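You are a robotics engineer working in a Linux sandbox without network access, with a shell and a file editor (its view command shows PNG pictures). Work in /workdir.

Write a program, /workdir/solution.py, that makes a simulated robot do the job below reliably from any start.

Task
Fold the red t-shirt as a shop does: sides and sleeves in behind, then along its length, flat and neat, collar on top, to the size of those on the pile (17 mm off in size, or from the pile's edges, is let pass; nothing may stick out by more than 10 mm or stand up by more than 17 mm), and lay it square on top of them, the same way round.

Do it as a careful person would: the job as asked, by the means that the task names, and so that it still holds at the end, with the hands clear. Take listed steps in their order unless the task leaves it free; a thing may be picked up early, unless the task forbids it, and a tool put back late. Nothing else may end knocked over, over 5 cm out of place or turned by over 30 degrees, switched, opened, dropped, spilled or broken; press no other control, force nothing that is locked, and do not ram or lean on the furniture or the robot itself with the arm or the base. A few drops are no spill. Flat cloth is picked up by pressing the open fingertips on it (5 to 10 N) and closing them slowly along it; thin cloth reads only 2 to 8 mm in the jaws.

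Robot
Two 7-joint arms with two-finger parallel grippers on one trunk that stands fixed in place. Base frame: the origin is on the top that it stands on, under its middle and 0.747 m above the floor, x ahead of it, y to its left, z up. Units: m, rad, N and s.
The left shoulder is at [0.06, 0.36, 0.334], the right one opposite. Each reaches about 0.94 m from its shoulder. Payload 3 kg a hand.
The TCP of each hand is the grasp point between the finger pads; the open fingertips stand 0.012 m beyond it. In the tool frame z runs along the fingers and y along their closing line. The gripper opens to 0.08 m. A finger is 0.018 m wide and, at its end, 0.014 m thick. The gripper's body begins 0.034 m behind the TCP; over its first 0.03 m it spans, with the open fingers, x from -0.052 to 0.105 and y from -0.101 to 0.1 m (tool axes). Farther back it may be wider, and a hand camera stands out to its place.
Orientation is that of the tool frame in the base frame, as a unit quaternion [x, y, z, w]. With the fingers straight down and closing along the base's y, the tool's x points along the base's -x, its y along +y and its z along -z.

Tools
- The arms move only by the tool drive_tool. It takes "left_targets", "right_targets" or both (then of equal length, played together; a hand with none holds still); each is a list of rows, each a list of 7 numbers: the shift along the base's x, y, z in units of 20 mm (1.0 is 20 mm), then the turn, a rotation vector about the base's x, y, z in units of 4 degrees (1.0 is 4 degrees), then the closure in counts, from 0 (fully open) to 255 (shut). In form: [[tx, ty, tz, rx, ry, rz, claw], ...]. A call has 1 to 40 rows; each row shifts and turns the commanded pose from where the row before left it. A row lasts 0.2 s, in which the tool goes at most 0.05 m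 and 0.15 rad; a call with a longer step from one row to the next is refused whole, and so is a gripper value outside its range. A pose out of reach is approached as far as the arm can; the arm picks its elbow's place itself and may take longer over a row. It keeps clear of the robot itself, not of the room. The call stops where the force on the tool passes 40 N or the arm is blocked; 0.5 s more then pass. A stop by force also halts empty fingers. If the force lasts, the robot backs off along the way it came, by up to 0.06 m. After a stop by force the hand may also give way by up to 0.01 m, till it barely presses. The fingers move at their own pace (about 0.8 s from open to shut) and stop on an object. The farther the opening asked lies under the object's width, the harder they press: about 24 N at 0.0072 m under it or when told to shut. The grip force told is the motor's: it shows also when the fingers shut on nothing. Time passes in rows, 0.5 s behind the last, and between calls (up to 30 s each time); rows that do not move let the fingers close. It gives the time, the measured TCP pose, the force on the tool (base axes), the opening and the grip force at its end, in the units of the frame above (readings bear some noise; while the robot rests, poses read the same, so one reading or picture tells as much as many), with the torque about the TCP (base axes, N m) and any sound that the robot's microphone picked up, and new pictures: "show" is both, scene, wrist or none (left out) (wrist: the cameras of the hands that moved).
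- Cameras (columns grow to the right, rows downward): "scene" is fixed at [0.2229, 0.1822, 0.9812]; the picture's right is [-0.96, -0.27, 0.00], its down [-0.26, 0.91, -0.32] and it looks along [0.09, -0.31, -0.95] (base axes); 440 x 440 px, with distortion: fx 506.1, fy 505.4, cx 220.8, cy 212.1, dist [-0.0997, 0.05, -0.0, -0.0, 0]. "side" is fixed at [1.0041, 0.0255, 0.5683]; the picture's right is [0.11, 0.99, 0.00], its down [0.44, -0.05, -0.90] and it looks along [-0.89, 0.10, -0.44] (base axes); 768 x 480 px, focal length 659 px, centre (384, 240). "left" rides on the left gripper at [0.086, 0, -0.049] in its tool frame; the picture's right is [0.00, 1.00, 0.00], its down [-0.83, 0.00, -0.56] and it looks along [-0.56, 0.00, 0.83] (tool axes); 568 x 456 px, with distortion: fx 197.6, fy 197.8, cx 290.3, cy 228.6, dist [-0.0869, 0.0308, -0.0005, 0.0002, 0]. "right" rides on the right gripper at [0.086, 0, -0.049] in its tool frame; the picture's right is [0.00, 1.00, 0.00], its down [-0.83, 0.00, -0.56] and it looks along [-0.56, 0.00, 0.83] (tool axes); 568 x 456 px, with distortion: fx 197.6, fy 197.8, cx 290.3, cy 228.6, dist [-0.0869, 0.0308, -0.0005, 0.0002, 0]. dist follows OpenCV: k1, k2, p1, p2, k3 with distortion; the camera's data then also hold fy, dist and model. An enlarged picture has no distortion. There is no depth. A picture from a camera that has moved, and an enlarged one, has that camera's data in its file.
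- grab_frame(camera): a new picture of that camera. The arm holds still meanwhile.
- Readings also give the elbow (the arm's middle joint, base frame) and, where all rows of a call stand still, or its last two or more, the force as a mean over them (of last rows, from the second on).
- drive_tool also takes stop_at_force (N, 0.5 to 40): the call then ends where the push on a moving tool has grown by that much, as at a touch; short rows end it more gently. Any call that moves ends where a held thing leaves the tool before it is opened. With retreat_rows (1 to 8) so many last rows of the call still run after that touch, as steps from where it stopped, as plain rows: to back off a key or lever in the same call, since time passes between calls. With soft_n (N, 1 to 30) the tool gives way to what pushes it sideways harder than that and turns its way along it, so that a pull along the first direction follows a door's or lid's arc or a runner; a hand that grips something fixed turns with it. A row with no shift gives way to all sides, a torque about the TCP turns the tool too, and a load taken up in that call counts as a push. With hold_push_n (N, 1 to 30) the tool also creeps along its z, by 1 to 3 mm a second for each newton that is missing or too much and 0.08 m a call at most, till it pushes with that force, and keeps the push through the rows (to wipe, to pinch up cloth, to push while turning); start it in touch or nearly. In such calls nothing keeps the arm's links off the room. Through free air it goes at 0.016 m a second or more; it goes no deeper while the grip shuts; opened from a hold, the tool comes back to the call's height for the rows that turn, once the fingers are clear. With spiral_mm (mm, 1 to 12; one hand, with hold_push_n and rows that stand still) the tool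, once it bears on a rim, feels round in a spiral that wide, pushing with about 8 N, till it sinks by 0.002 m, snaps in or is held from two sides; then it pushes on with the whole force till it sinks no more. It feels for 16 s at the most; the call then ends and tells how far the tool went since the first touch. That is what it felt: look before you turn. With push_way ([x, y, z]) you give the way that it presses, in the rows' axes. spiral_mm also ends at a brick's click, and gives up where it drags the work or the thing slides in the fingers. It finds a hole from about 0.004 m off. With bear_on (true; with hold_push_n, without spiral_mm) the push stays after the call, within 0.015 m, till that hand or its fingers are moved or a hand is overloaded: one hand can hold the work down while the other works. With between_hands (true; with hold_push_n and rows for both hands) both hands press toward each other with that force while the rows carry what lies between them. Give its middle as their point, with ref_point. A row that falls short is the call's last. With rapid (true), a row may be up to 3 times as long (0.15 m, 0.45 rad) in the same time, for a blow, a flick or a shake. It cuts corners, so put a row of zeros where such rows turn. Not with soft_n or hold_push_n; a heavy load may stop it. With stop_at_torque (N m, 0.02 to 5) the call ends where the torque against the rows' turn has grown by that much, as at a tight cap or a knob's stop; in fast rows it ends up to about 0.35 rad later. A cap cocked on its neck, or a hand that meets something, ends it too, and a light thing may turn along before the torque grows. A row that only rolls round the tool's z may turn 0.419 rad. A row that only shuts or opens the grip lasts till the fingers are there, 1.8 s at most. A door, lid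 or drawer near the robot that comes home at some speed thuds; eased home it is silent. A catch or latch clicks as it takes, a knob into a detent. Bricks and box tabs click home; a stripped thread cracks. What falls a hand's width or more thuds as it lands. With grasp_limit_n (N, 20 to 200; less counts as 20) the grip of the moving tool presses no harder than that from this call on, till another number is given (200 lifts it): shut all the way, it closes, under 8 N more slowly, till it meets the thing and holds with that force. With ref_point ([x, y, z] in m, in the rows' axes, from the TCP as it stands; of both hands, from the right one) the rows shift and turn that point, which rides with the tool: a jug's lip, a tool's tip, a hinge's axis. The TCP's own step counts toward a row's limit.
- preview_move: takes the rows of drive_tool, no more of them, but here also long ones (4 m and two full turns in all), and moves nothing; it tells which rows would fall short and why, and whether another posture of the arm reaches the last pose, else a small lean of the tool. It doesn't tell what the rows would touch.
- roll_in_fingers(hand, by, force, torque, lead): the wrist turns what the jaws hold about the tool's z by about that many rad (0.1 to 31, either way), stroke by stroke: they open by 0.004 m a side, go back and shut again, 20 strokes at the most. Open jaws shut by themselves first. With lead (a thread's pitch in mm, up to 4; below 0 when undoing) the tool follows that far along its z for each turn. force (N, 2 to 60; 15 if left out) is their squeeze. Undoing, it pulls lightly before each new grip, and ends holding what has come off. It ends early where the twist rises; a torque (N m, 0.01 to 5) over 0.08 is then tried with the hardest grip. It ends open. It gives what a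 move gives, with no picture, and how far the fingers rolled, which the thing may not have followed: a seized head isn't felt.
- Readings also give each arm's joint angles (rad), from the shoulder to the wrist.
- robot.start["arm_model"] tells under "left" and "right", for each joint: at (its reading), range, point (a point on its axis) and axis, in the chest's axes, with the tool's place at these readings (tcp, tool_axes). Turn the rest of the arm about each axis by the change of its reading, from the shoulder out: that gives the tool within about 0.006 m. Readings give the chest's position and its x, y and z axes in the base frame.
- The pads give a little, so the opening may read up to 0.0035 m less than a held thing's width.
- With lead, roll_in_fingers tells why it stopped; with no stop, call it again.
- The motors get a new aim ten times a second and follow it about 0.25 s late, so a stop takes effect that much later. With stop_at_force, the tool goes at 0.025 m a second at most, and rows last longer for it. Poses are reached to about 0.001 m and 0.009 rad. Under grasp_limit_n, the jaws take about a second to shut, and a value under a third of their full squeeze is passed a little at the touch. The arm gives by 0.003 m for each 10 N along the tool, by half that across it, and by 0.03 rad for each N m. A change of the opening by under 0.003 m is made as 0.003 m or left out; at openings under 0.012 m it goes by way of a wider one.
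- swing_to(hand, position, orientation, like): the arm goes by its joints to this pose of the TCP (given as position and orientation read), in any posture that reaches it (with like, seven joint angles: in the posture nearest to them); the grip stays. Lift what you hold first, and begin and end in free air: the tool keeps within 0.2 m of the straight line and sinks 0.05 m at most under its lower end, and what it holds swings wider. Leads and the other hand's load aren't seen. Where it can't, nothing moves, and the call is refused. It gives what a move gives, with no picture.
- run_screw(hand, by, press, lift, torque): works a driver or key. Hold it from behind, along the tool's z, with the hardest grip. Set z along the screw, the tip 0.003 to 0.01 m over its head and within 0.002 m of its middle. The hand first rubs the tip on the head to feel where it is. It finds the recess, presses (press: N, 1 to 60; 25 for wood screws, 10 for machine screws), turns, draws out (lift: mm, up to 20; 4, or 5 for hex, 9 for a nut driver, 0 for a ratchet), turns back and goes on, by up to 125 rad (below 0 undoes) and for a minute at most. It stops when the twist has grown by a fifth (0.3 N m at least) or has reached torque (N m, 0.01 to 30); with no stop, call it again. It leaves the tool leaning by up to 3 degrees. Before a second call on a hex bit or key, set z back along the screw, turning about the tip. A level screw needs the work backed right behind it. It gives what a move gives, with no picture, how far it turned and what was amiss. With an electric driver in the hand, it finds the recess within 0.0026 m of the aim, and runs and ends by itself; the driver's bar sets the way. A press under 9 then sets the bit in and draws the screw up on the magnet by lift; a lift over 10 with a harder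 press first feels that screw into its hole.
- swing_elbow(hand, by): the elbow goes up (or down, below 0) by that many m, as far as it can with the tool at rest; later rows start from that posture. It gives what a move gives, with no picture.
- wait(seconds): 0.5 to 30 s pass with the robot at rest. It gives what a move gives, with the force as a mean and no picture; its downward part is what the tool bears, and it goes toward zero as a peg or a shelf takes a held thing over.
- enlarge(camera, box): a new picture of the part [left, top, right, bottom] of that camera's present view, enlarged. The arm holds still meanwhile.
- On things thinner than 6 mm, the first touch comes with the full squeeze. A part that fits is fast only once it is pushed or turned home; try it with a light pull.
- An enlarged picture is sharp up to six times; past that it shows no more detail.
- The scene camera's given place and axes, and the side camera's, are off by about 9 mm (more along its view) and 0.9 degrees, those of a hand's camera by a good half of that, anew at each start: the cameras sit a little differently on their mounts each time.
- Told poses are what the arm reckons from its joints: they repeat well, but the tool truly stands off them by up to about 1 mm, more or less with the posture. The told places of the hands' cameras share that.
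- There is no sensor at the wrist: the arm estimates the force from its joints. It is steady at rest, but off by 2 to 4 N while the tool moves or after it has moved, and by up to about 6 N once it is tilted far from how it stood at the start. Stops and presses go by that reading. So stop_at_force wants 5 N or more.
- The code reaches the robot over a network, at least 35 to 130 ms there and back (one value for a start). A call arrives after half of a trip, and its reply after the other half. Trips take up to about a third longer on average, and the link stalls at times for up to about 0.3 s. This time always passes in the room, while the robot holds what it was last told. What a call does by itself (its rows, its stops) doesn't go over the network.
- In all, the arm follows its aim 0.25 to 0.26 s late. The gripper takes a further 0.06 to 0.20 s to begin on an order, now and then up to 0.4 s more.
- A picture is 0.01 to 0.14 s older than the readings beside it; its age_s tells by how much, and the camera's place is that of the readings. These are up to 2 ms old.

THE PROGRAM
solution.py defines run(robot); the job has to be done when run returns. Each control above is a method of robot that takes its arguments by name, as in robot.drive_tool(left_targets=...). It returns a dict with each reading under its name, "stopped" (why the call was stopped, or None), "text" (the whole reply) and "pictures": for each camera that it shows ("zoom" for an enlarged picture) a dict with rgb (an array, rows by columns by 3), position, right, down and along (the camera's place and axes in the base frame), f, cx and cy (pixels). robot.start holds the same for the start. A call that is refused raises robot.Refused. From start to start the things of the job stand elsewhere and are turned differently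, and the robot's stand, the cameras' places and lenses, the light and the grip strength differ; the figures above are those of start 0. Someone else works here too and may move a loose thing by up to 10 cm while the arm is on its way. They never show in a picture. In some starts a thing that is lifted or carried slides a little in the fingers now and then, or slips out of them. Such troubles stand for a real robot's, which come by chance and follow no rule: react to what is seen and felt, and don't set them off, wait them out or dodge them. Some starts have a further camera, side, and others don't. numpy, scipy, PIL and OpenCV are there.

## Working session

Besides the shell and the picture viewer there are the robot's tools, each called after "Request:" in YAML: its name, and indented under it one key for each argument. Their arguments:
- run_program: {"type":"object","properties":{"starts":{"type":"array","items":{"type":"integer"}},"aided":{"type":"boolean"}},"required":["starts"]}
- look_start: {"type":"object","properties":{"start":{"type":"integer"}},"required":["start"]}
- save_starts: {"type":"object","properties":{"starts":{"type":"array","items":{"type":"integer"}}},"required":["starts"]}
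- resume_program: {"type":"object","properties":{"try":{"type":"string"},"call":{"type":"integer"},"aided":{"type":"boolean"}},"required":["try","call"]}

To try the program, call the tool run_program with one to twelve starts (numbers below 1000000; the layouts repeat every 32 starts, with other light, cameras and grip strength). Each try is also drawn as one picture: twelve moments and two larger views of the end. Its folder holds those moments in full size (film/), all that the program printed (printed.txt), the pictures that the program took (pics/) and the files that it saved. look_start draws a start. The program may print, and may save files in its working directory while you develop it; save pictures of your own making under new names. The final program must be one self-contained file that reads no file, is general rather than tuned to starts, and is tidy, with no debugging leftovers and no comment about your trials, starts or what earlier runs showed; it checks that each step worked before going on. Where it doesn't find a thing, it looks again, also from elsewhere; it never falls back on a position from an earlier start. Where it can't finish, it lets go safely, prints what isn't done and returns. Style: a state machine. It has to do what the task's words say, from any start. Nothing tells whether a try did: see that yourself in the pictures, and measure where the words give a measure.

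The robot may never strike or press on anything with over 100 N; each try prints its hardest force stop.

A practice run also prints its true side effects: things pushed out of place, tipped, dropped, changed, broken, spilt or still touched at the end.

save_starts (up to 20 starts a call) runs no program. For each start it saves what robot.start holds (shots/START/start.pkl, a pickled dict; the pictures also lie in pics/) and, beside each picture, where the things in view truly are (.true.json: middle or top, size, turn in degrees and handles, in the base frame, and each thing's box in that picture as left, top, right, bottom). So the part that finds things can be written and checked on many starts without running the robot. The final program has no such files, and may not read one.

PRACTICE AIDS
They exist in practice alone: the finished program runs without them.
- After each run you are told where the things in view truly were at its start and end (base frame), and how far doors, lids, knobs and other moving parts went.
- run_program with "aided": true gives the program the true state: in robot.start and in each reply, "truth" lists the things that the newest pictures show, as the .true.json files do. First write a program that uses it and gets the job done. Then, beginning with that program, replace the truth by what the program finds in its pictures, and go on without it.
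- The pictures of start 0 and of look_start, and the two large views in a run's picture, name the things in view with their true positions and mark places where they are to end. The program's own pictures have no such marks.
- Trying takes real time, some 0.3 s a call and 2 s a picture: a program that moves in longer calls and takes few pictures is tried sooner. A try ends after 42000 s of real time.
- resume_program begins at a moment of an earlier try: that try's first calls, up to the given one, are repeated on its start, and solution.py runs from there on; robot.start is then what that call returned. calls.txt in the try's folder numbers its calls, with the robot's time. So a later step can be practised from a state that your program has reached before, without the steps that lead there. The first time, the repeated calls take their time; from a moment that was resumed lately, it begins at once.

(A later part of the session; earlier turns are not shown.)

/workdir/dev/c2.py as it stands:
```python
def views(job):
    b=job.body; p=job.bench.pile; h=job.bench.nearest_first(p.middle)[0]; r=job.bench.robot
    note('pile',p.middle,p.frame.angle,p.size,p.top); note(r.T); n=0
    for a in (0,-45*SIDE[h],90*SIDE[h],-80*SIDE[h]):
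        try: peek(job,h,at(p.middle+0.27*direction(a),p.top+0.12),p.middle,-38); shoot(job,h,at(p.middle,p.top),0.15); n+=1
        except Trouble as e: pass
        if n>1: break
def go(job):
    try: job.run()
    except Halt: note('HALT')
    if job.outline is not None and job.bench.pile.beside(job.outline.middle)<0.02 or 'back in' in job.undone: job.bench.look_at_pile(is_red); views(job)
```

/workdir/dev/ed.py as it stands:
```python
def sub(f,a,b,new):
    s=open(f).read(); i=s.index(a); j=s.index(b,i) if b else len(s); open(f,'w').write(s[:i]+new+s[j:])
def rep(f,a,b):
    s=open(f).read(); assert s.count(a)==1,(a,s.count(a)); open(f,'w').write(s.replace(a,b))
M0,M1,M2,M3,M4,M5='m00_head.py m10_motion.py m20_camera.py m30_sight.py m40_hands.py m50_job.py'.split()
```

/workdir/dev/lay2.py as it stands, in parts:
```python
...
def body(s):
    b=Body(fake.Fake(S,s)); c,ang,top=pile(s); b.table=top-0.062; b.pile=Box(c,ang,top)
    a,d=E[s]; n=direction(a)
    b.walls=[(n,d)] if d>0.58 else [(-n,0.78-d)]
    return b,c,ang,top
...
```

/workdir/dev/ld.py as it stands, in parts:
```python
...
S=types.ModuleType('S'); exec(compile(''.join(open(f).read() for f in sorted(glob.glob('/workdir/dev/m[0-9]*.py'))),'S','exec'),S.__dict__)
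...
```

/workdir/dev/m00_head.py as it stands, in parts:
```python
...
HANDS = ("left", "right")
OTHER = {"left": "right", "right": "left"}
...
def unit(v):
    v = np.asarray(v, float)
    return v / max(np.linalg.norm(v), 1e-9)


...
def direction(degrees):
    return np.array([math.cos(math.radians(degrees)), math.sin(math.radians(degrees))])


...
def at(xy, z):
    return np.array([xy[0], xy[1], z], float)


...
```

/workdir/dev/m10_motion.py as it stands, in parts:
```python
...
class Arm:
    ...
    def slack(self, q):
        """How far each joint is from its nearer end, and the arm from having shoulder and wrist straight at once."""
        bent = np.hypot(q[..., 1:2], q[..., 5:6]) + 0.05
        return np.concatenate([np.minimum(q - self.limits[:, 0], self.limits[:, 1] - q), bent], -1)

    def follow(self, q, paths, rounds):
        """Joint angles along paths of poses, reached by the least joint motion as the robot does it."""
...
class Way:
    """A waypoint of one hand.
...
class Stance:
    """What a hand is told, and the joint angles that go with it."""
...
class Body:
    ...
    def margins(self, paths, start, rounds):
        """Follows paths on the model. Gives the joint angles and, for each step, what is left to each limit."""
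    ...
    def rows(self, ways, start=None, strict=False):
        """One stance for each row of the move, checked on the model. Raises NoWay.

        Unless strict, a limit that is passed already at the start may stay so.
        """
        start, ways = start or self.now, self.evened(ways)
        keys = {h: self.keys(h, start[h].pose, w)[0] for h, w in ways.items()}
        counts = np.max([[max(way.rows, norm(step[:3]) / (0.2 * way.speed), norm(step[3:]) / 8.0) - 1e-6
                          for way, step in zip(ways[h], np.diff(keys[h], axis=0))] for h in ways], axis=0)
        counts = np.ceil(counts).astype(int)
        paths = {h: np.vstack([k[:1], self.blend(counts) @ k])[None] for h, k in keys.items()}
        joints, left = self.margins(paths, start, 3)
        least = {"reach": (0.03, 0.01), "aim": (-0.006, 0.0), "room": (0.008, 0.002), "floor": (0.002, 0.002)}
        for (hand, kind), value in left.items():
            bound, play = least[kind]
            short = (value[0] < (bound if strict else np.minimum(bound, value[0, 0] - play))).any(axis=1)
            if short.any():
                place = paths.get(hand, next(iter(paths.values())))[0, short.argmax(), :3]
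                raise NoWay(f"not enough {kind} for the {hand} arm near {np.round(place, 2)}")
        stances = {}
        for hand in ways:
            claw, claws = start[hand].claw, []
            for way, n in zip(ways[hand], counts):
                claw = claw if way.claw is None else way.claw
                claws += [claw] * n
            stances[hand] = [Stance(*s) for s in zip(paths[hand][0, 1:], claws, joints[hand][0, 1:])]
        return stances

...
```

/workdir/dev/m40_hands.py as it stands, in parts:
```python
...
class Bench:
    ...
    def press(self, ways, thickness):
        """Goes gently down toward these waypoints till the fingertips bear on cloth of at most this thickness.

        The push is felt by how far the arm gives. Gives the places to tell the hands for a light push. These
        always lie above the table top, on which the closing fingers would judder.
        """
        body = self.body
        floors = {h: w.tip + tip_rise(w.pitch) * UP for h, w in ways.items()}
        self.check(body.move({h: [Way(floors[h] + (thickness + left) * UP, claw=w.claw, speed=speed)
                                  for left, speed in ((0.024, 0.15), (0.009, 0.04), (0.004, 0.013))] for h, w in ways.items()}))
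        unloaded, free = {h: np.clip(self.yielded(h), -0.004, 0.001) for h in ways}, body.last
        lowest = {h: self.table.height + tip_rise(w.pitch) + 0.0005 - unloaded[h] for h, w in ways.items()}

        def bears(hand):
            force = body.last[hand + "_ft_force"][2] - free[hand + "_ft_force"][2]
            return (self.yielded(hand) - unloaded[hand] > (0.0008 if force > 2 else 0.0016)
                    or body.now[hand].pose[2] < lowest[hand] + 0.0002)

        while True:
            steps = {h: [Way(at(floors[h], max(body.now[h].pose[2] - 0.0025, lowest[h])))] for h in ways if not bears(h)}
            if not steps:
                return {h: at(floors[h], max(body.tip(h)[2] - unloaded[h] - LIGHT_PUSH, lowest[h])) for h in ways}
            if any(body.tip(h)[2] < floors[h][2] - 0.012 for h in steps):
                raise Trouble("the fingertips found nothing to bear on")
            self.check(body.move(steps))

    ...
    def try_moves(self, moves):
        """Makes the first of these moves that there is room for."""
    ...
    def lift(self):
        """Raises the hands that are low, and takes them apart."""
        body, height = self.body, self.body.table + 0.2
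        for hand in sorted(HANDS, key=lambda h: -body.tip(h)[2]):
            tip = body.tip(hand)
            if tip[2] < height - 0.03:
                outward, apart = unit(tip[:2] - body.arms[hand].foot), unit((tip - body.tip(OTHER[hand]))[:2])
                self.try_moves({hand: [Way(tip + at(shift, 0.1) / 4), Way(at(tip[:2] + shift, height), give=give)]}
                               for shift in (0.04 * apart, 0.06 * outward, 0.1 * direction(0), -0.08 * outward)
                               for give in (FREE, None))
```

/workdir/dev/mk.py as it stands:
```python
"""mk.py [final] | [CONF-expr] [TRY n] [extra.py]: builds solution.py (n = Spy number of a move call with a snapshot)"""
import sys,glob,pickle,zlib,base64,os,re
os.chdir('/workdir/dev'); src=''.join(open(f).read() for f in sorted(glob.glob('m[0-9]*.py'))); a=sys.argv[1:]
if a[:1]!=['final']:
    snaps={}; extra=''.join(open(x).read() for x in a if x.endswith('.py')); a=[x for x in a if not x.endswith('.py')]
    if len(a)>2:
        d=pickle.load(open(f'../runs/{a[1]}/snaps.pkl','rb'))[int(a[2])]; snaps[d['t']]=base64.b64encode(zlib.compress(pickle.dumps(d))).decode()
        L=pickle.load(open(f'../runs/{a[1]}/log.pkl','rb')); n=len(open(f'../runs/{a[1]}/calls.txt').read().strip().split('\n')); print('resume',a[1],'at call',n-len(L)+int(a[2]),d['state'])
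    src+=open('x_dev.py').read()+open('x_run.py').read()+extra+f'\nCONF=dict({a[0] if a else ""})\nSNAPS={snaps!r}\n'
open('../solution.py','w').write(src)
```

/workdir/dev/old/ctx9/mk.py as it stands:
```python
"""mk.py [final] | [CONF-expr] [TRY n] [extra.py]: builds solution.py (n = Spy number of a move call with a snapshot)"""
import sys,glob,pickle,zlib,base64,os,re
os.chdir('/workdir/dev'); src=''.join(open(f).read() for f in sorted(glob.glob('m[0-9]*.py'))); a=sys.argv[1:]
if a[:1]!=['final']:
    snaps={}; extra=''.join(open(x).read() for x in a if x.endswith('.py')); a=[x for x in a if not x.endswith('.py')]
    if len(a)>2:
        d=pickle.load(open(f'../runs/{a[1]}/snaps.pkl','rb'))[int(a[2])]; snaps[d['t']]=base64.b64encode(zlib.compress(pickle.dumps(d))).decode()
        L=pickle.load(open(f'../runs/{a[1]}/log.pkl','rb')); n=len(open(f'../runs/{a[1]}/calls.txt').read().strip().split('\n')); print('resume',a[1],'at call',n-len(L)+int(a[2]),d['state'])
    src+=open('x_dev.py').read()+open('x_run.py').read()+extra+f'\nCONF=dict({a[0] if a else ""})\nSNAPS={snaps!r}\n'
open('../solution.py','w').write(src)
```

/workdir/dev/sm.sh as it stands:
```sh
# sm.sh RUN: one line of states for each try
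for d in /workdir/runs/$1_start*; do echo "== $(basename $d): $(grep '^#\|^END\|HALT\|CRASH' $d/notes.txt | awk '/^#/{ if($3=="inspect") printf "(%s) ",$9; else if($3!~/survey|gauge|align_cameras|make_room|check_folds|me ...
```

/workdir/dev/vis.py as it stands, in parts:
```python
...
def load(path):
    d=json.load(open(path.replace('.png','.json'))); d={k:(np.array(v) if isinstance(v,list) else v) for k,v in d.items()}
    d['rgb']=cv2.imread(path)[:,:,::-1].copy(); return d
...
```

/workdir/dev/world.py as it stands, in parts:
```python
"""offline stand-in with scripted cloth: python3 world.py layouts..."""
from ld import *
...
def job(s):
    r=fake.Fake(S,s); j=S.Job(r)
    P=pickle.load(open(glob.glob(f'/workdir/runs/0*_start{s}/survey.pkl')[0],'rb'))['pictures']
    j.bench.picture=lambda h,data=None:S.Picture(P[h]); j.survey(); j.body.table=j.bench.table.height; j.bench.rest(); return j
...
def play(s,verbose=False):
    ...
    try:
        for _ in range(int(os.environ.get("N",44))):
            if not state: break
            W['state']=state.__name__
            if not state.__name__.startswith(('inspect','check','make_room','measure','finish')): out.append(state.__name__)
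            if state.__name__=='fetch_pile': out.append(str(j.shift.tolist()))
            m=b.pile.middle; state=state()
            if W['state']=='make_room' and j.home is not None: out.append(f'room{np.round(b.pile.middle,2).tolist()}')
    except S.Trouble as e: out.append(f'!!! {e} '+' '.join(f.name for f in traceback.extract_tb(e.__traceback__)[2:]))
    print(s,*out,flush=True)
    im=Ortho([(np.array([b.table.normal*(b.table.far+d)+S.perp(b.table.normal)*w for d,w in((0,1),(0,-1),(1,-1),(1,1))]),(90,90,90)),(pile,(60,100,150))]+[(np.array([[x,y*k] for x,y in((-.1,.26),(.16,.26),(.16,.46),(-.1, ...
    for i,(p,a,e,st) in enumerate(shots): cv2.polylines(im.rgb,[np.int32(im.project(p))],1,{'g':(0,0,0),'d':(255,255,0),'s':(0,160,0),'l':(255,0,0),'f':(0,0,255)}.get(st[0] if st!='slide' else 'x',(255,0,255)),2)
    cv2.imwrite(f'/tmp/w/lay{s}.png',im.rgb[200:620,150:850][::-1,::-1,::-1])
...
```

View /workdir/v/a.png

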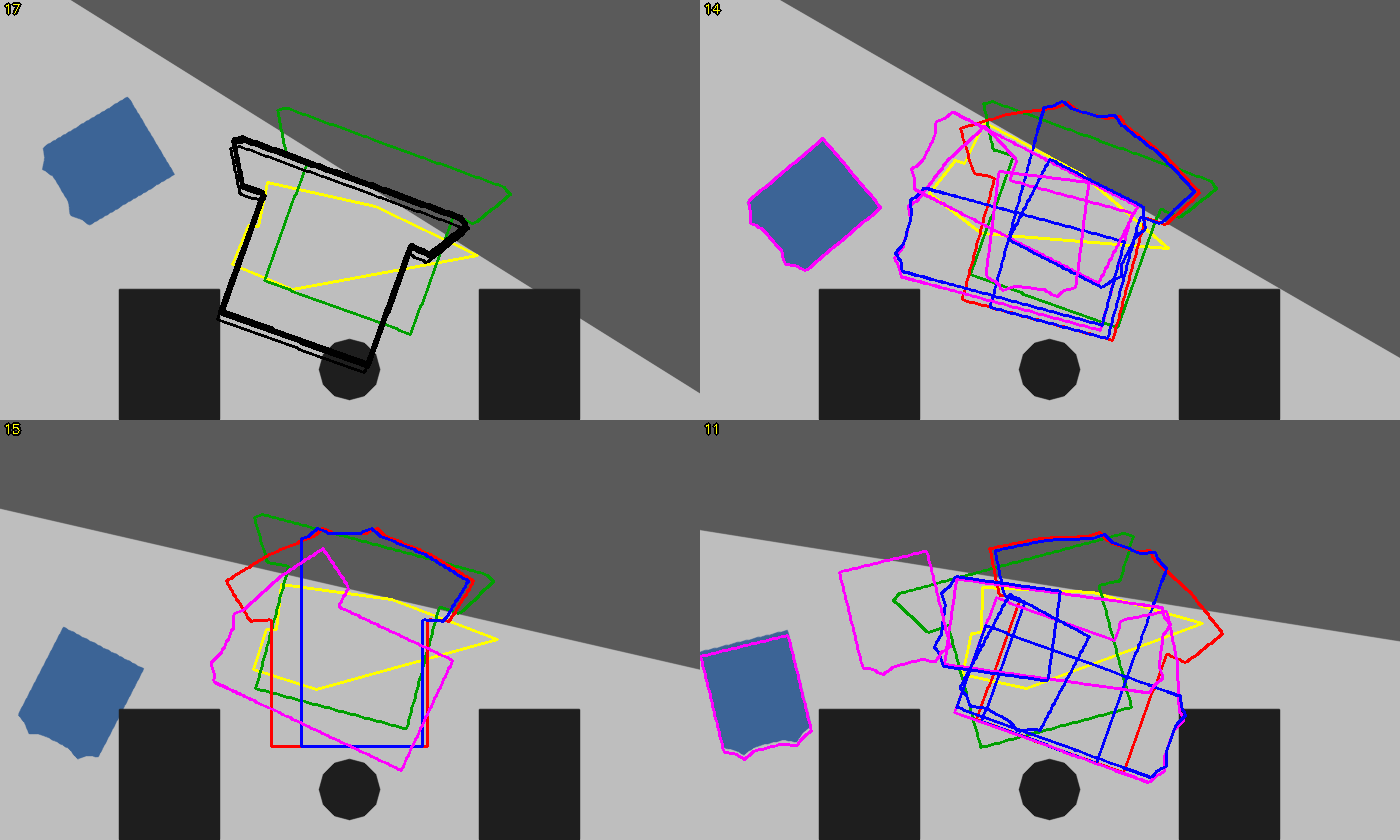

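```bash
cd /workdir/dev; python3 - <<'E'
from ed import *
rep('world.py',"    except S.Trouble as e: out.append(","    except S.Trouble as e: pickle.dump({h:(v.pose,v.claw,v.q) for h,v in j.body.now.items()},open(f'/tmp/w/stuck{s}.pkl','wb')); out+=[(np.round(v.pose,2).tolist(),np.round(v.q,2).tolist(),np.round(j.body.arms[h].slack(v.q),2).tolist()) for h,v in j.body.now.items()]; out.append(")
E
D=slide timeout 500 python3 world.py 15 | tail -14 | cut -c1-700
```

```text
   l [0.21, 0.14, 0.02][15, -11, 0] r [0.29, -0.09, 0.02][95, 21, 0] l.reach3=0.151 o.room0=0.035
   l [0.24, 0.15, 0.1][62, -10, 18] r [0.31, -0.1, 0.1][106, 24, 4] l.reach3=0.125
   l [0.38, 0.05, 0.08][-50, -11, 0] r [0.21, -0.12, 0.08][31, 21, 0] o.room0=0.035
   l [0.38, 0.05, 0.02][-50, -11, 0] r [0.21, -0.12, 0.02][31, 21, 0] o.room0=0.035
   l [0.38, 0.05, -0.0][-50, -11, 0] r [0.21, -0.12, -0.0][31, 21, 0] o.room0=0.035
   l [0.35, 0.08, -0.0][-37, -11, 0] r [0.22, -0.12, -0.0][44, 21, 0] o.room0=0.035
   l [0.32, 0.1, -0.0][-24, -11, 0] r [0.24, -0.12, -0.0][56, 21, 0] o.room0=0.035
   l [0.28, 0.12, -0.0][-11, -11, 0] r [0.26, -0.12, -0.0][69, 21, 0] l.reach3=0.164 o.room0=0.035
   l [0.25, 0.13, -0.0][2, -11, 0] r [0.27, -0.1, -0.0][82, 21, 0] l.reach3=0.121 o.room0=0.035
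   l [0.21, 0.14, -0.0][15, -11, 0] r [0.29, -0.09, -0.0][95, 21, 0] l.reach3=0.116 o.room0=0.035
   l [0.21, 0.14, -0.0][15, -11, 0] r [0.29, -0.09, -0.0][95, 21, 0] l.reach3=0.116 o.room0=0.035
   l [0.21, 0.14, 0.02][15, -11, 0] r [0.29, -0.09, 0.02][95, 21, 0] l.reach3=0.151 o.room0=0.035
   l [0.24, 0.15, 0.1][62, -10, 18] r [0.31, -0.1, 0.1][106, 24, 4] l.reach3=0.125
15 draw_out 2 spread 27/8s lay_by_hem 14 fold_side 23 23 fold_side 29 27 19 slide x 15 15 ([0.21, 0.14, -0.0, 15.17, -10.88, 0.0], [1.02, 0.44, 0.36, 2.93, 1.07, -0.39, 0.58], [1.84, 1.29, 2.5, 0.11, 1.8, 0.18, 1.49, 0.64]) ([0.3, -0.12, 0.2, 95.34, 7.62, -9.39], [1.0, -0.32, -0.23, 2.73, -0.09, 0.94, -0.81], [1.87, 1.41, 2.63, 0.31, 2.78, 1.52, 2.84, 1.04]) !!! not enough reach for the left arm near [0.24 0.15 0.05] look rest view go begin begin rows
```

```bash
cd /workdir/dev; cat > /tmp/w/a.py <<'E'
import sys; sys.path.insert(0,'/workdir/dev')
from world import *
j=job(15); b=j.body; st=pickle.load(open('/tmp/w/stuck15.pkl','rb')); b.now={h:S.Stance(*v) for h,v in st.items()}
p=b.now['left'].pose; arm=b.arms['left']
def tr(d):
    path=(p+np.linspace(0,1,8)[:,None]*d)[None]; q,m=arm.follow(b.now['left'].q,path,3); print(d)
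    for a,c in zip(q[0,1::2],m[0,1::2]): print('  ',a.round(2),arm.slack(a).min().round(3),c.round(4))
tr(np.array([0,0,0.03,0,0,0])); tr(np.array([0.05,0,0.1,0,20,-20])); tr(np.array([0.05,-0.05,0.1,0,0,0]))
E
python3 /tmp/w/a.py
```

```text
[0.   0.   0.03 0.   0.   0.  ]
   [ 1.04  0.42  0.35  2.93  1.1  -0.37  0.56] 0.104 0.0
   [ 1.1   0.37  0.32  2.93  1.18 -0.33  0.5 ] 0.104 0.0
   [ 1.19  0.33  0.25  2.92  1.31 -0.28  0.4 ] 0.115 0.0001
   [ 1.32  0.3   0.15  2.87  1.57 -0.23  0.16] 0.163 0.0006
[  0.05   0.     0.1    0.    20.   -20.  ]
   [ 1.68  0.33 -0.26  2.9   1.27 -0.05  0.44] 0.136 0.0335
   [ 2.28  0.23 -1.09  2.96  0.59  0.27  0.86] 0.081 0.0002
   [ 2.6   0.21 -1.57  2.88  0.37  0.55  0.91] 0.156 0.0002
   [ 2.63  0.23 -1.7   2.77  0.3   0.82  0.86] 0.233 0.0002
[ 0.05 -0.05  0.1   0.    0.    0.  ]
   [ 1.17  0.37  0.24  2.89  1.26 -0.29  0.42] 0.144 0.0008
   [ 1.07  0.34  0.29  2.65  2.08 -0.33 -0.5 ] 0.249 0.0044
   [ 0.82  0.32  0.46  2.56  2.27 -0.43 -0.79] 0.142 0.0
   [ 0.68  0.29  0.55  2.47  2.4  -0.52 -1.  ] 0.055 0.0
```

```bash
cd /workdir/dev; python3 - <<'E'
from ed import *
rep(M1,"bent = np.hypot(q[..., 1:2], q[..., 5:6]) + 0.05","bent = 0.6 * np.hypot(q[..., 1:2], q[..., 5:6]) + 0.04")
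rep(M1,"joints, left = self.margins(paths, start, 3)","joints, left = self.margins(paths, start, 3 if strict else 7)")
sub(M4,'''        body, height = self.body, self.body.table + 0.2''',None,'''        body = self.body
        for hand in sorted(HANDS, key=lambda h: -body.tip(h)[2]):
            tip = body.tip(hand)
            outward, apart = unit(tip[:2] - body.arms[hand].foot), unit((tip - body.tip(OTHER[hand]))[:2])
            shifts = 0.04 * apart, 0.06 * outward, 0.1 * direction(0), -0.08 * outward
            self.try_moves({hand: [Way(tip + at(shift, 0.1) / 4), Way(at(tip[:2] + shift, body.table + height), give=give)]}
                           for height in (0.2, 0.1) if body.table + height > tip[2] + 0.02
                           for give in (FREE, None) for shift in shifts)
''')
E
python3 mk.py "go=go,most=dict(make_room=1,inspect=9,recover=4)" c2.py; N=5 python3 world.py 0; cat all.sh; sed -i 's/python3 world/timeout 1500 python3 world/g' all.sh; (sh all.sh > /tmp/w/all.txt 2>&1 &)
```

```text
0 draw_out 1 spread 4
cd /workdir/dev; export OMP_NUM_THREADS=1 OPENBLAS_NUM_THREADS=1
python3 world.py $(seq 0 2 31) > /tmp/w/a0.txt 2>&1 & python3 world.py $(seq 1 2 31) > /tmp/w/a1.txt 2>&1; wait; sort -n /tmp/w/a0.txt /tmp/w/a1.txt
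python3 -c "
from ld import *
sheet([(cv2.imread(f'/tmp/w/lay{s}.png')[:,:,::-1],str(s)) for s in range(32)],5,320,192)"
```

Request:
run_program:
  starts: [96,105,101,110,107,111]
  aided: true

```text
start 96: the program ran to its end; ended at 353 s after 231 calls; force stops 0; side effects: red tee is still touched; picture: runs/062_start96/film.png
truly, at the start (base frame, m): red t-shirt middle [0.292, 0.045, 0.014], its own corners (two of the hem, then the upper outer ends) [[0.328, 0.087, -0.004], [0.291, 0.038, -0.006], [0.236, 0.087, -0.006], [0.38, -0.041, -0.006]], the middle of its top edge [0.265, -0.006, -0.005], 22% lying open; folded blue t-shirt middle [0.279, 0.497, 0.045], turned 71.0 degrees; folded yellow t-shirt middle [0.271, 0.503, 0.023], turned 72.0 degrees; folded green t-shirt middle [0.275, 0.494, 0.003], turned 70.0 degrees
truly, at the end (base frame, m): red t-shirt middle [0.378, 0.054, 0.0], its own corners (two of the hem, then the upper outer ends) [[0.28, -0.148, 0.004], [0.223, -0.101, 0.013], [0.469, 0.124, 0.01], [0.416, 0.144, 0.008]], the middle of its top edge [0.482, 0.217, -0.006], 51% lying open; folded green t-shirt middle [0.275, 0.494, 0.003], turned 70.0 degrees; folded blue t-shirt middle [0.279, 0.497, 0.045], turned 71.0 degrees; folded yellow t-shirt middle [0.271, 0.503, 0.023], turned 72.0 degrees
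fold_length: a pinch took no cloth
fold_length: a pinch took no cloth
fold_length: a pinch took no cloth
fold_length: a pinch took no cloth
fold_length: a pinch took no cloth

start 105: the program ran to its end; ended at 348 s after 187 calls; force stops 0; side effects: none; picture: runs/062_start105/film.png
truly, at the start (base frame, m): red t-shirt middle [0.252, 0.116, 0.019], its own corners (two of the hem, then the upper outer ends) [[0.302, 0.139, 0.0], [0.248, 0.11, -0.001], [0.219, 0.178, -0.002], [0.296, 0.001, -0.001]], the middle of its top edge [0.206, 0.081, -0.001], 22% lying open; folded blue t-shirt middle [0.193, 0.572, 0.049], turned 83.0 degrees; folded green t-shirt middle [0.189, 0.574, 0.007], turned 82.0 degrees
truly, at the end (base frame, m): red t-shirt middle [0.417, -0.018, 0.012], its own corners (two of the hem, then the upper outer ends) [[0.398, -0.23, 0.004], [0.324, -0.031, -0.001], [0.377, 0.198, 0.002], [0.307, -0.155, -0.001]], the middle of its top edge [0.447, 0.059, -0.001], 35% lying open; folded blue t-shirt middle [0.193, 0.572, 0.049], turned 83.0 degrees; folded green t-shirt middle [0.189, 0.574, 0.007], turned 82.0 degrees

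start 101: the program ran to its end; ended at 321 s after 205 calls; force stops 0; side effects: tee pile was pushed out of place; picture: runs/062_start101/film.png
truly, at the start (base frame, m): red t-shirt middle [0.187, 0.141, 0.017], its own corners (two of the hem, then the upper outer ends) [[0.14, 0.112, -0.002], [0.19, 0.147, -0.003], [0.227, 0.084, -0.004], [0.129, 0.25, -0.003]], the middle of its top edge [0.228, 0.182, -0.003], 22% lying open
truly, at the end (base frame, m): red t-shirt middle [0.451, -0.011, 0.0], its own corners (two of the hem, then the upper outer ends) [[0.216, -0.146, 0.001], [0.24, 0.168, 0.008], [0.576, 0.211, 0.009], [0.564, -0.22, 0.0]], the middle of its top edge [0.638, -0.033, -0.003], 93% lying open; folded blue t-shirt middle [0.367, -0.425, 0.047], turned -75.0 degrees; folded yellow t-shirt middle [0.377, -0.426, 0.026], turned -74.0 degrees; folded green t-shirt middle [0.37, -0.421, 0.005], turned -76.0 degrees

start 110: the program ran to its end; ended at 339 s after 187 calls; force stops 1, the hardest at 52 N; side effects: none; picture: runs/062_start110/film.png
truly, at the start (base frame, m): red t-shirt middle [0.213, 0.057, 0.015], its own corners (two of the hem, then the upper outer ends) [[0.266, 0.075, -0.004], [0.209, 0.052, -0.005], [0.188, 0.123, -0.006], [0.244, -0.062, -0.005]], the middle of its top edge [0.164, 0.028, -0.005], 22% lying open; folded blue t-shirt middle [0.323, 0.487, 0.045], turned 39.0 degrees; folded yellow t-shirt middle [0.319, 0.496, 0.024], turned 40.0 degrees; folded green t-shirt middle [0.318, 0.486, 0.003], turned 37.0 degrees
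truly, at the end (base frame, m): red t-shirt middle [0.438, 0.095, 0.001], its own corners (two of the hem, then the upper outer ends) [[0.376, 0.301, -0.005], [0.285, 0.02, 0.005], [0.334, -0.085, 0.008], [0.544, 0.282, 0.004]], the middle of its top edge [0.398, 0.096, -0.001], 49% lying open; folded blue t-shirt middle [0.323, 0.487, 0.045], turned 39.0 degrees; folded green t-shirt middle [0.318, 0.486, 0.003], turned 37.0 degrees
lay_by_hem: a move was stopped: stopped in row 5 (right hand): the force on the tool passed its limit at 52 N (the readings are from after the stop); the commanded pose is now the measured one

start 107: the program ran to its end; ended at 375 s after 151 calls; force stops 0; side effects: none; picture: runs/062_start107/film.png
truly, at the start (base frame, m): red t-shirt middle [0.235, 0.182, 0.018], its own corners (two of the hem, then the upper outer ends) [[0.289, 0.194, 0.0], [0.23, 0.177, -0.002], [0.215, 0.249, -0.002], [0.254, 0.06, -0.002]], the middle of its top edge [0.183, 0.157, -0.002], 22% lying open; folded blue t-shirt middle [0.192, 0.569, 0.049], turned 102.0 degrees; folded yellow t-shirt middle [0.182, 0.572, 0.027], turned 104.0 degrees; folded green t-shirt middle [0.189, 0.566, 0.007], turned 101.0 degrees
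truly, at the end (base frame, m): red t-shirt middle [0.22, -0.021, 0.004], its own corners (two of the hem, then the upper outer ends) [[0.1, 0.209, 0.008], [0.401, 0.153, 0.008], [0.398, -0.138, -0.002], [0.021, -0.146, 0.008]], the middle of its top edge [0.249, -0.159, 0.013], 78% lying open
fold_side: there is no move to choose from
fold_side: there is no move to choose from
fold_side: there is no move to choose from
fold_side: there is no move to choose from
fold_side: there is no move to choose from

start 111: the program ran to its end; ended at 563 s after 239 calls; force stops 1, the hardest at 76 N; side effects: none; picture: runs/062_start111/film.png
truly, at the start (base frame, m): red t-shirt middle [0.171, 0.152, 0.015], its own corners (two of the hem, then the upper outer ends) [[0.225, 0.164, -0.004], [0.166, 0.147, -0.006], [0.152, 0.22, -0.006], [0.19, 0.031, -0.006]], the middle of its top edge [0.119, 0.128, -0.005], 22% lying open; folded blue t-shirt middle [0.189, 0.534, 0.045], turned 63.0 degrees; folded yellow t-shirt middle [0.183, 0.545, 0.024], turned 64.0 degrees; folded green t-shirt middle [0.186, 0.536, 0.003], turned 61.0 degrees
truly, at the end (base frame, m): red t-shirt middle [0.263, 0.063, -0.006], its own corners (two of the hem, then the upper outer ends) [[0.323, 0.327, -0.005], [0.445, 0.125, -0.09], [0.366, -0.178, 0.001], [0.026, 0.121, 0.004]], the middle of its top edge [0.125, -0.076, -0.005], 92% lying open; folded blue t-shirt middle [0.189, 0.534, 0.045], turned 63.0 degrees; folded green t-shirt middle [0.186, 0.536, 0.003], turned 61.0 degrees; folded yellow t-shirt middle [0.183, 0.545, 0.024], turned 64.0 degrees
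fold_side: a pinch took no cloth
fold_side: a pinch took no cloth
fold_side: a pinch took no cloth
fold_side: a move was stopped: stopped in row 1 (left hand): the force on the tool passed its limit at 76 N (the readings are from after the stop); the commanded pose is now the measured one
fold_side: not enough room for the other arm near [0.32 0.3  0.02]
```

```bash
cd /workdir/dev; sh sm.sh 062; cut -c1-260 /tmp/w/all.txt | grep '!!!'; wc -l /tmp/w/all.txt; python3 ov.py 5 062_start96:2,3,4,5,6,7,8,9,10,11 062_start101:4,5,6,7,8,9,10
```

```text
== 062_start101: (0.22) draw:59 gather:59 (0.23) draw:77 (0.36) spread:93 (0.68) spread:109 (0.68) hem:127 (0.79) hem:141 (0.85) spread:155 (0.59) spread:173 (0.69) hem:191 (0.93) HALT END t 320.6 w 1630 
== 062_start105: (0.22) draw:34 (0.44) spread:50 (0.62) hem:68 (0.72) hem:83 (0.71) spread:98 (0.53) spread:116 (0.53) spread:134 (0.45) spread:153 (0.48) spread:171 (0.35) HALT END t 348.4 w 1834 
== 062_start107: (0.22) draw:34 (0.43) spread:50 (0.54) hem:67 (0.78) hem:82 (0.75) hem:96 (0.76) side:111 slide:111 side:127 recover:127 side:132 recover:132 side:137 recover:137 side:142 recover:142 side:147 recover:147 HALT END t 374.2 w 1341 
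PRINT fold_side: there is no move to choose from
== 062_start110: (0.22) draw:34 (0.43) spread:51 (0.49) hem:67 (0.7) hem:83 draw:83 gather:83 (0.57) hem:108 recover:119 (0.56) hem:123 (0.74) hem:137 draw:137 (0.39) spread:154 (0.35) spread:170 (0.49) HALT END t 339.2 w 1613 
PRINT lay_by_hem: a move was stopped: stopped in row 5 (right hand): the force on the tool passed its limit at 52 N (the readings are from after the stop); the commanded 
== 062_start111: (0.22) draw:34 (0.43) spread:51 (0.57) hem:69 (0.76) hem:84 (0.76) hem:98 (0.72) side:112 slide:112 side:127 slide:127 side:141 recover:154 side:158 recover:170 side:174 recover:186 side:190 recover:227 side:232 recover:237 HALT END t 563.0 w 1936 
PRINT fold_side: a pinch took no cloth
TEXT 198 right hand out of reach, approached as far as the arm can: row 1 (row 1: the arm would meet the robot's body; short by 0.01 m and 0.0 rad)
TEXT 199 right hand out of reach, approached as far as the arm can: row 1 (row 1: the arm would meet the robot's body; short by 0.004 m and 0.0 rad)
TEXT 200 right hand out of reach, approached as far as the arm can: row 1 (row 1: the arm would meet the robot's body; short by 0.004 m and 0.0 rad)
TEXT 201 right hand out of reach, approached as far as the arm can: row 1 (row 1: the arm would meet the robot's body; short by 0.004 m and 0.0 rad)
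TEXT 202 right hand out of reach, approached as far as the arm can: row 1 (row 1: the arm would meet the robot's body; short by 0.004 m and 0.0 rad)
TEXT 203 right hand out of reach, approached as far as the arm can: row 1 (row 1: the arm would meet the robot's body; short by 0.004 m and 0.0 rad)
TEXT 204 right hand out of reach, approached as far as the arm can: row 1 (row 1: the arm would meet the robot's body; short by 0.004 m and 0.0 rad)
TEXT 205 right hand out of reach, approached as far as the arm can: row 1 (row 1: the arm would meet the robot's body; short by 0.004 m and 0.0 rad)
TEXT 206 right hand out of reach, approached as far as the arm can: row 1 (row 1: the arm would meet the robot's body; short by 0.004 m and 0.0 rad)
TEXT 207 right hand out of reach, approached as far as the arm can: row 1 (row 1: the arm would meet the robot's body; short by 0.004 m and 0.0 rad)
TEXT 208 right hand out of reach, approached as far as the arm can: row 1 (row 1: the arm would meet the robot's body; short by 0.004 m and 0.0 rad)
TEXT 209 right hand out of reach, approached as far as the arm can: row 1 (row 1: the arm would meet the robot's body; short by 0.004 m and 0.0 rad)
TEXT 210 right hand out of reach, approached as far as the arm can: row 1 (row 1: the arm would meet the robot's body; short by 0.004 m and 0.0 rad)
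TEXT 211 right hand out of reach, approached as far as the arm can: row 1 (row 1: the arm would meet the robot's body; short by 0.004 m and 0.0 rad)
TEXT 212 right hand out of reach, approached as far as the arm can: row 1 (row 1: the arm would meet the robot's body; short by 0.004 m and 0.0 rad)
TEXT 213 right hand out of reach, approached as far as the arm can: row 1 (row 1: the arm would meet the robot's body; short by 0.004 m and 0.0 rad)
TEXT 214 right hand out of reach, approached as far as the arm can: row 1 (row 1: the arm would meet the robot's body; short by 0.004 m and 0.0 rad)
TEXT 215 right hand out of reach, approached as far as the arm can: row 1 (row 1: the arm would meet the robot's body; short by 0.004 m and 0.0 rad)
TEXT 216 right hand out of reach, approached as far as the arm can: row 1 (row 1: the arm would meet the robot's body; short by 0.004 m and 0.0 rad)
TEXT 217 right hand out of reach, approached as far as the arm can: row 1 (row 1: the arm would meet the robot's body; short by 0.004 m and 0.0 rad)
TEXT 218 right hand out of reach, approached as far as the arm can: row 1 (row 1: the arm would meet the robot's body; short by 0.004 m and 0.0 rad)
TEXT 219 right hand out of reach, approached as far as the arm can: row 1 (row 1: the arm would meet the robot's body; short by 0.004 m and 0.0 rad)
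TEXT 220 right hand out of reach, approached as far as the arm can: row 1 (row 1: the arm would meet the robot's body; short by 0.004 m and 0.0 rad)
TEXT 221 right hand out of reach, approached as far as the arm can: row 1 (row 1: the arm would meet the robot's body; short by 0.004 m and 0.0 rad)
TEXT 222 right hand out of reach, approached as far as the arm can: row 1 (row 1: the arm would meet the robot's body; short by 0.004 m and 0.0 rad)
TEXT 223 right hand out of reach, approached as far as the arm can: row 1 (row 1: the arm would meet the robot's body; short by 0.004 m and 0.0 rad)
TEXT 224 right hand out of reach, approached as far as the arm can: row 1 (row 1: the arm would meet the robot's body; short by 0.004 m and 0.0 rad)
TEXT 225 right hand out of reach, approached as far as the arm can: row 1 (row 1: the arm would meet the robot's body; short by 0.004 m and 0.0 rad)
TEXT 226 right hand out of reach, approached as far as the arm can: row 1 (row 1: the arm would meet the robot's body; short by 0.004 m and 0.0 rad)
TEXT 227 right hand out of reach, approached as far as the arm can: row 1 (row 1: the arm would meet the robot's body; short by 0.004 m and 0.0 rad)
PRINT fold_side: a move was stopped: stopped in row 1 (left hand): the force on the tool passed its limit at 76 N (the readings are from after the stop); the commanded po
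TEXT 237 right hand out of reach, approached as far as the arm can: row 13 (row 13: the arm would meet the robot's body; short by 0.007 m and 0.0 rad)
PRINT fold_side: not enough room for the other arm near [0.32 0.3  0.02]
== 062_start96: (0.22) draw:34 (0.45) spread:50 (0.71) spread:68 (0.72) hem:88 (0.96) side:103 side:119 length:135 slide:135 length:152 recover:165 length:169 recover:181 length:185 recover:197 length:201 recover:214 length:218 recover:231 HALT END t 352.7 w 1753 
PRINT fold_length: a pinch took no cloth
32 /tmp/w/all.txt
```

View /workdir/v/a.png

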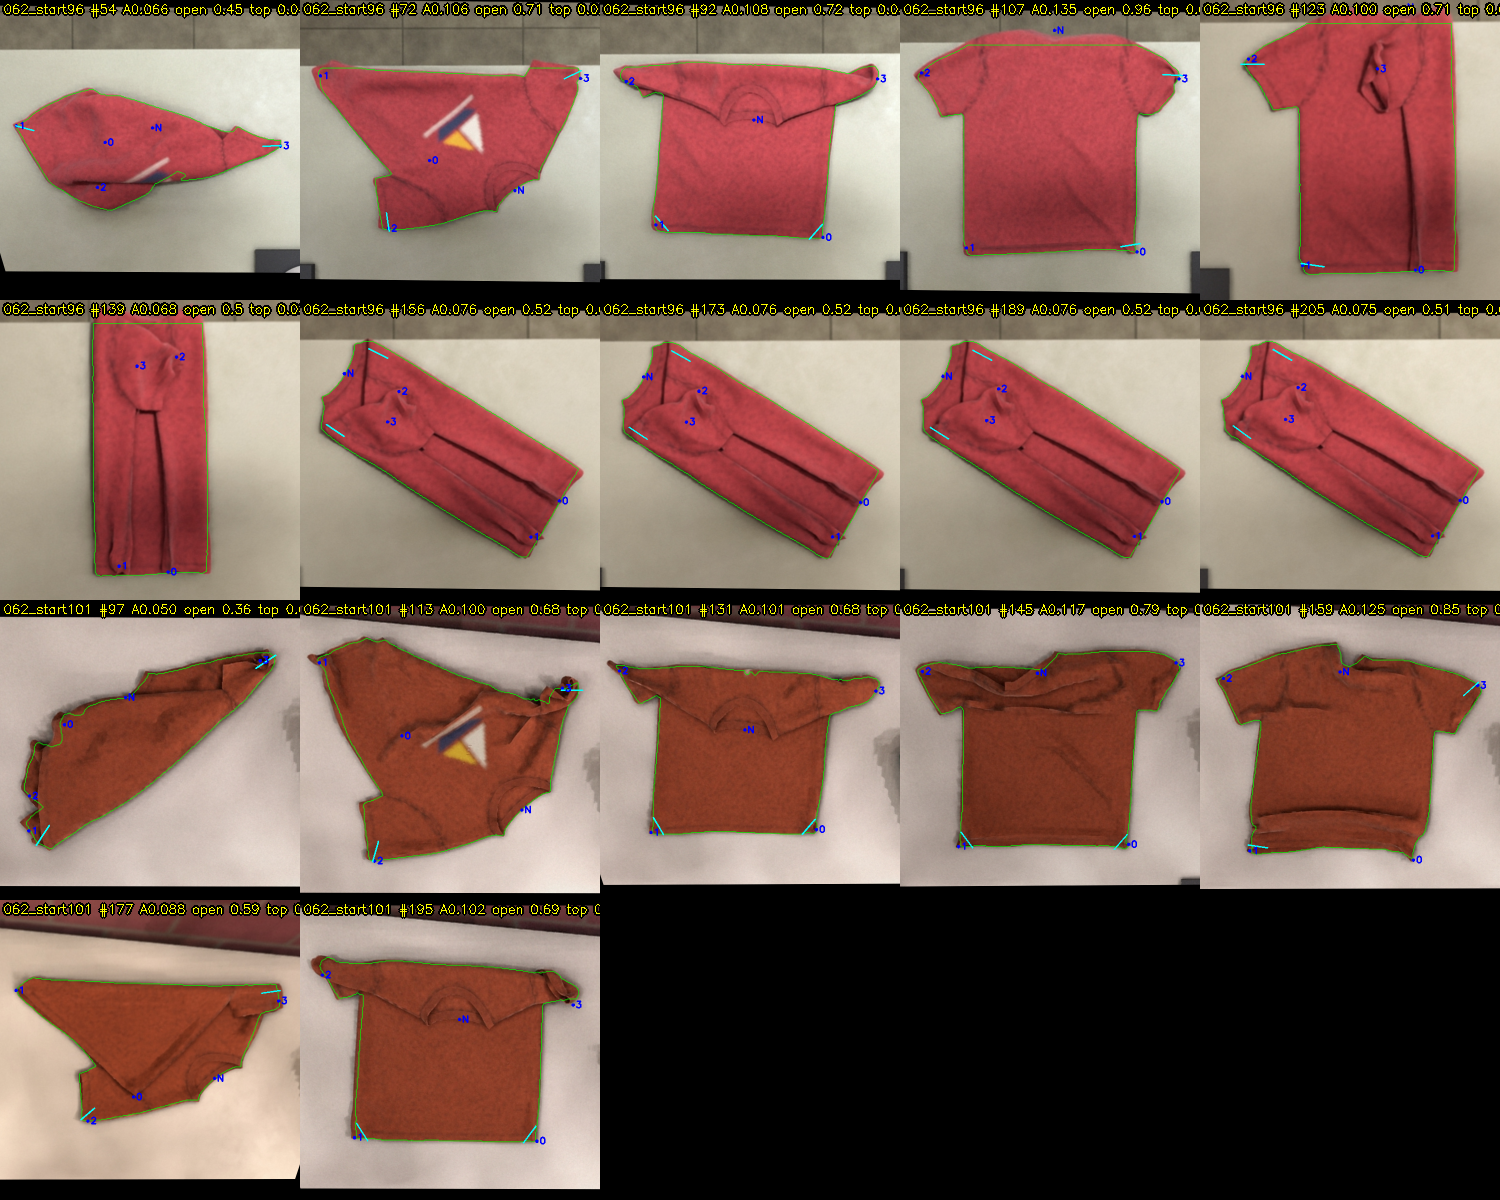

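```bash
cd /workdir/dev; sed -i 's/| cut -c1-170 | uniq; done/| sed "s,^TEXT [0-9]*,TEXT," | cut -c1-150 | uniq -c; done/' sm.sh; sed -n '/m152/,$p' ../runs/062_start96/notes.txt | grep -v '^#' | cut -c1-200; cat pr.py; python3 ov.py 6 062_start105:2,3,4,5,6,7,8,9 062_start107:2,3,4,5,6,7 062_start110:2,3,4,5,6,7 062_start111:2,3,4,5,6,7,8,9
```

```text
   plan 0 cost 6.7 l [0.388, 0.2][-34, -2]->[0.19, -0.118, 0.015][-39, -10, -19] r [0.516, 0.128][-27, 31]->[0.311, -0.201, 0.015][-16, 33, -14]
   press l z0.0044 y0.0041 F[-0.5, -0.9, 2.3] r z0.0045 y0.0020 F[0.4, -1.4, 4.8]
   shut 0.005 0.0
PRINT fold_length: a pinch took no cloth
   plan 0 cost 6.7 l [0.386, 0.201][-33, -2]->[0.192, -0.112, 0.015][-38, -11, -19] r [0.514, 0.128][-30, 31]->[0.312, -0.196, 0.015][-24, 33, -15]
   press l z0.0040 y0.0015 F[-1.1, -0.1, 8.2] r z0.0047 y0.0022 F[-0.3, -0.9, 4.5]
   shut 0.005 0.0
PRINT fold_length: a pinch took no cloth
   plan 0 cost 7.3 l [0.386, 0.203][-32, -1]->[0.197, -0.101, 0.015][-37, -10, -17] r [0.515, 0.133][-29, 31]->[0.317, -0.186, 0.015][-21, 29, -12]
   press l z0.0042 y0.0017 F[-2.5, 1.1, 4.8] r z0.0046 y0.0021 F[-0.3, -0.5, 4.6]
   shut 0.005 0.0
PRINT fold_length: a pinch took no cloth
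   plan 0 cost 8.5 l [0.387, 0.205][-36, -2]->[0.202, -0.089, 0.015][-46, -9, -18] r [0.515, 0.137][-30, 32]->[0.319, -0.176, 0.015][-22, 29, -11]
   press l z0.0042 y0.0017 F[-2.0, -0.3, 3.7] r z0.0045 y0.0020 F[0.1, -1.8, 6.1]
   shut 0.005 0.0
PRINT fold_length: a pinch took no cloth
   plan 0 cost 7.2 l [0.389, 0.209][-32, -2]->[0.203, -0.084, 0.015][-36, -6, -17] r [0.518, 0.14][-35, 31]->[0.319, -0.172, 0.015][-28, 29, -12]
   press l z0.0041 y0.0016 F[-2.8, -0.8, 6.9] r z0.0038 y0.0038 F[-1.5, -2.0, 7.6]
   shut 0.005 0.0
PRINT fold_length: a pinch took no cloth
HALT
END t 352.7 w 1753
"""pr.py glob...: every pinch press"""
from ld import *
rows=[]
for d in [d for a in sys.argv[1:] for d in sorted(glob.glob(f'../runs/{a}'))]:
    run=d.split('/')[-1]
    try: L=log(run); sn=snaps(run); z=sn[max(sn)]['bench']['table'].height
    except Exception: continue
    for i,e in enumerate(L):
        for h in S.HANDS:
            r=e['kw'].get(h+'_targets')
            if r and r[-1][6]==255 and r[0][6]<255 and i>2 and h+'_orientation' in L[i-1]:
                x=L[i-1]; P=pose(x,h); st=sn[max([k for k in sn if k<=e['n']],default=min(sn))]['state']; q=x[h+'_joint angles']
                s=e.get('stopped') or ''
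                rows.append((round(S.norm(P[:2]-[.06,.36*S.SIDE[h]]),2),f"{run[:3]}/{run[9:]}{h[0]} p{P[4]:.0f} q4 {q[3]:.1f} q6 {q[5]:.1f} z{1000*(P[2]-z-S.tip_rise(P[4])):.1f} F{x[h+'_ft_force'][2]:.0f} o{1000*e[h+'_opening']:.1f}"+(' STOP'+s.split(' at ')[1][:3] if 'limit' in s and h in s else '')))
rows.sort(); n=(len(rows)+2)//3
for i in range(n): print(*[f'{r[0]:.2f} {r[1]:50s}' for r in rows[i::n]])
```

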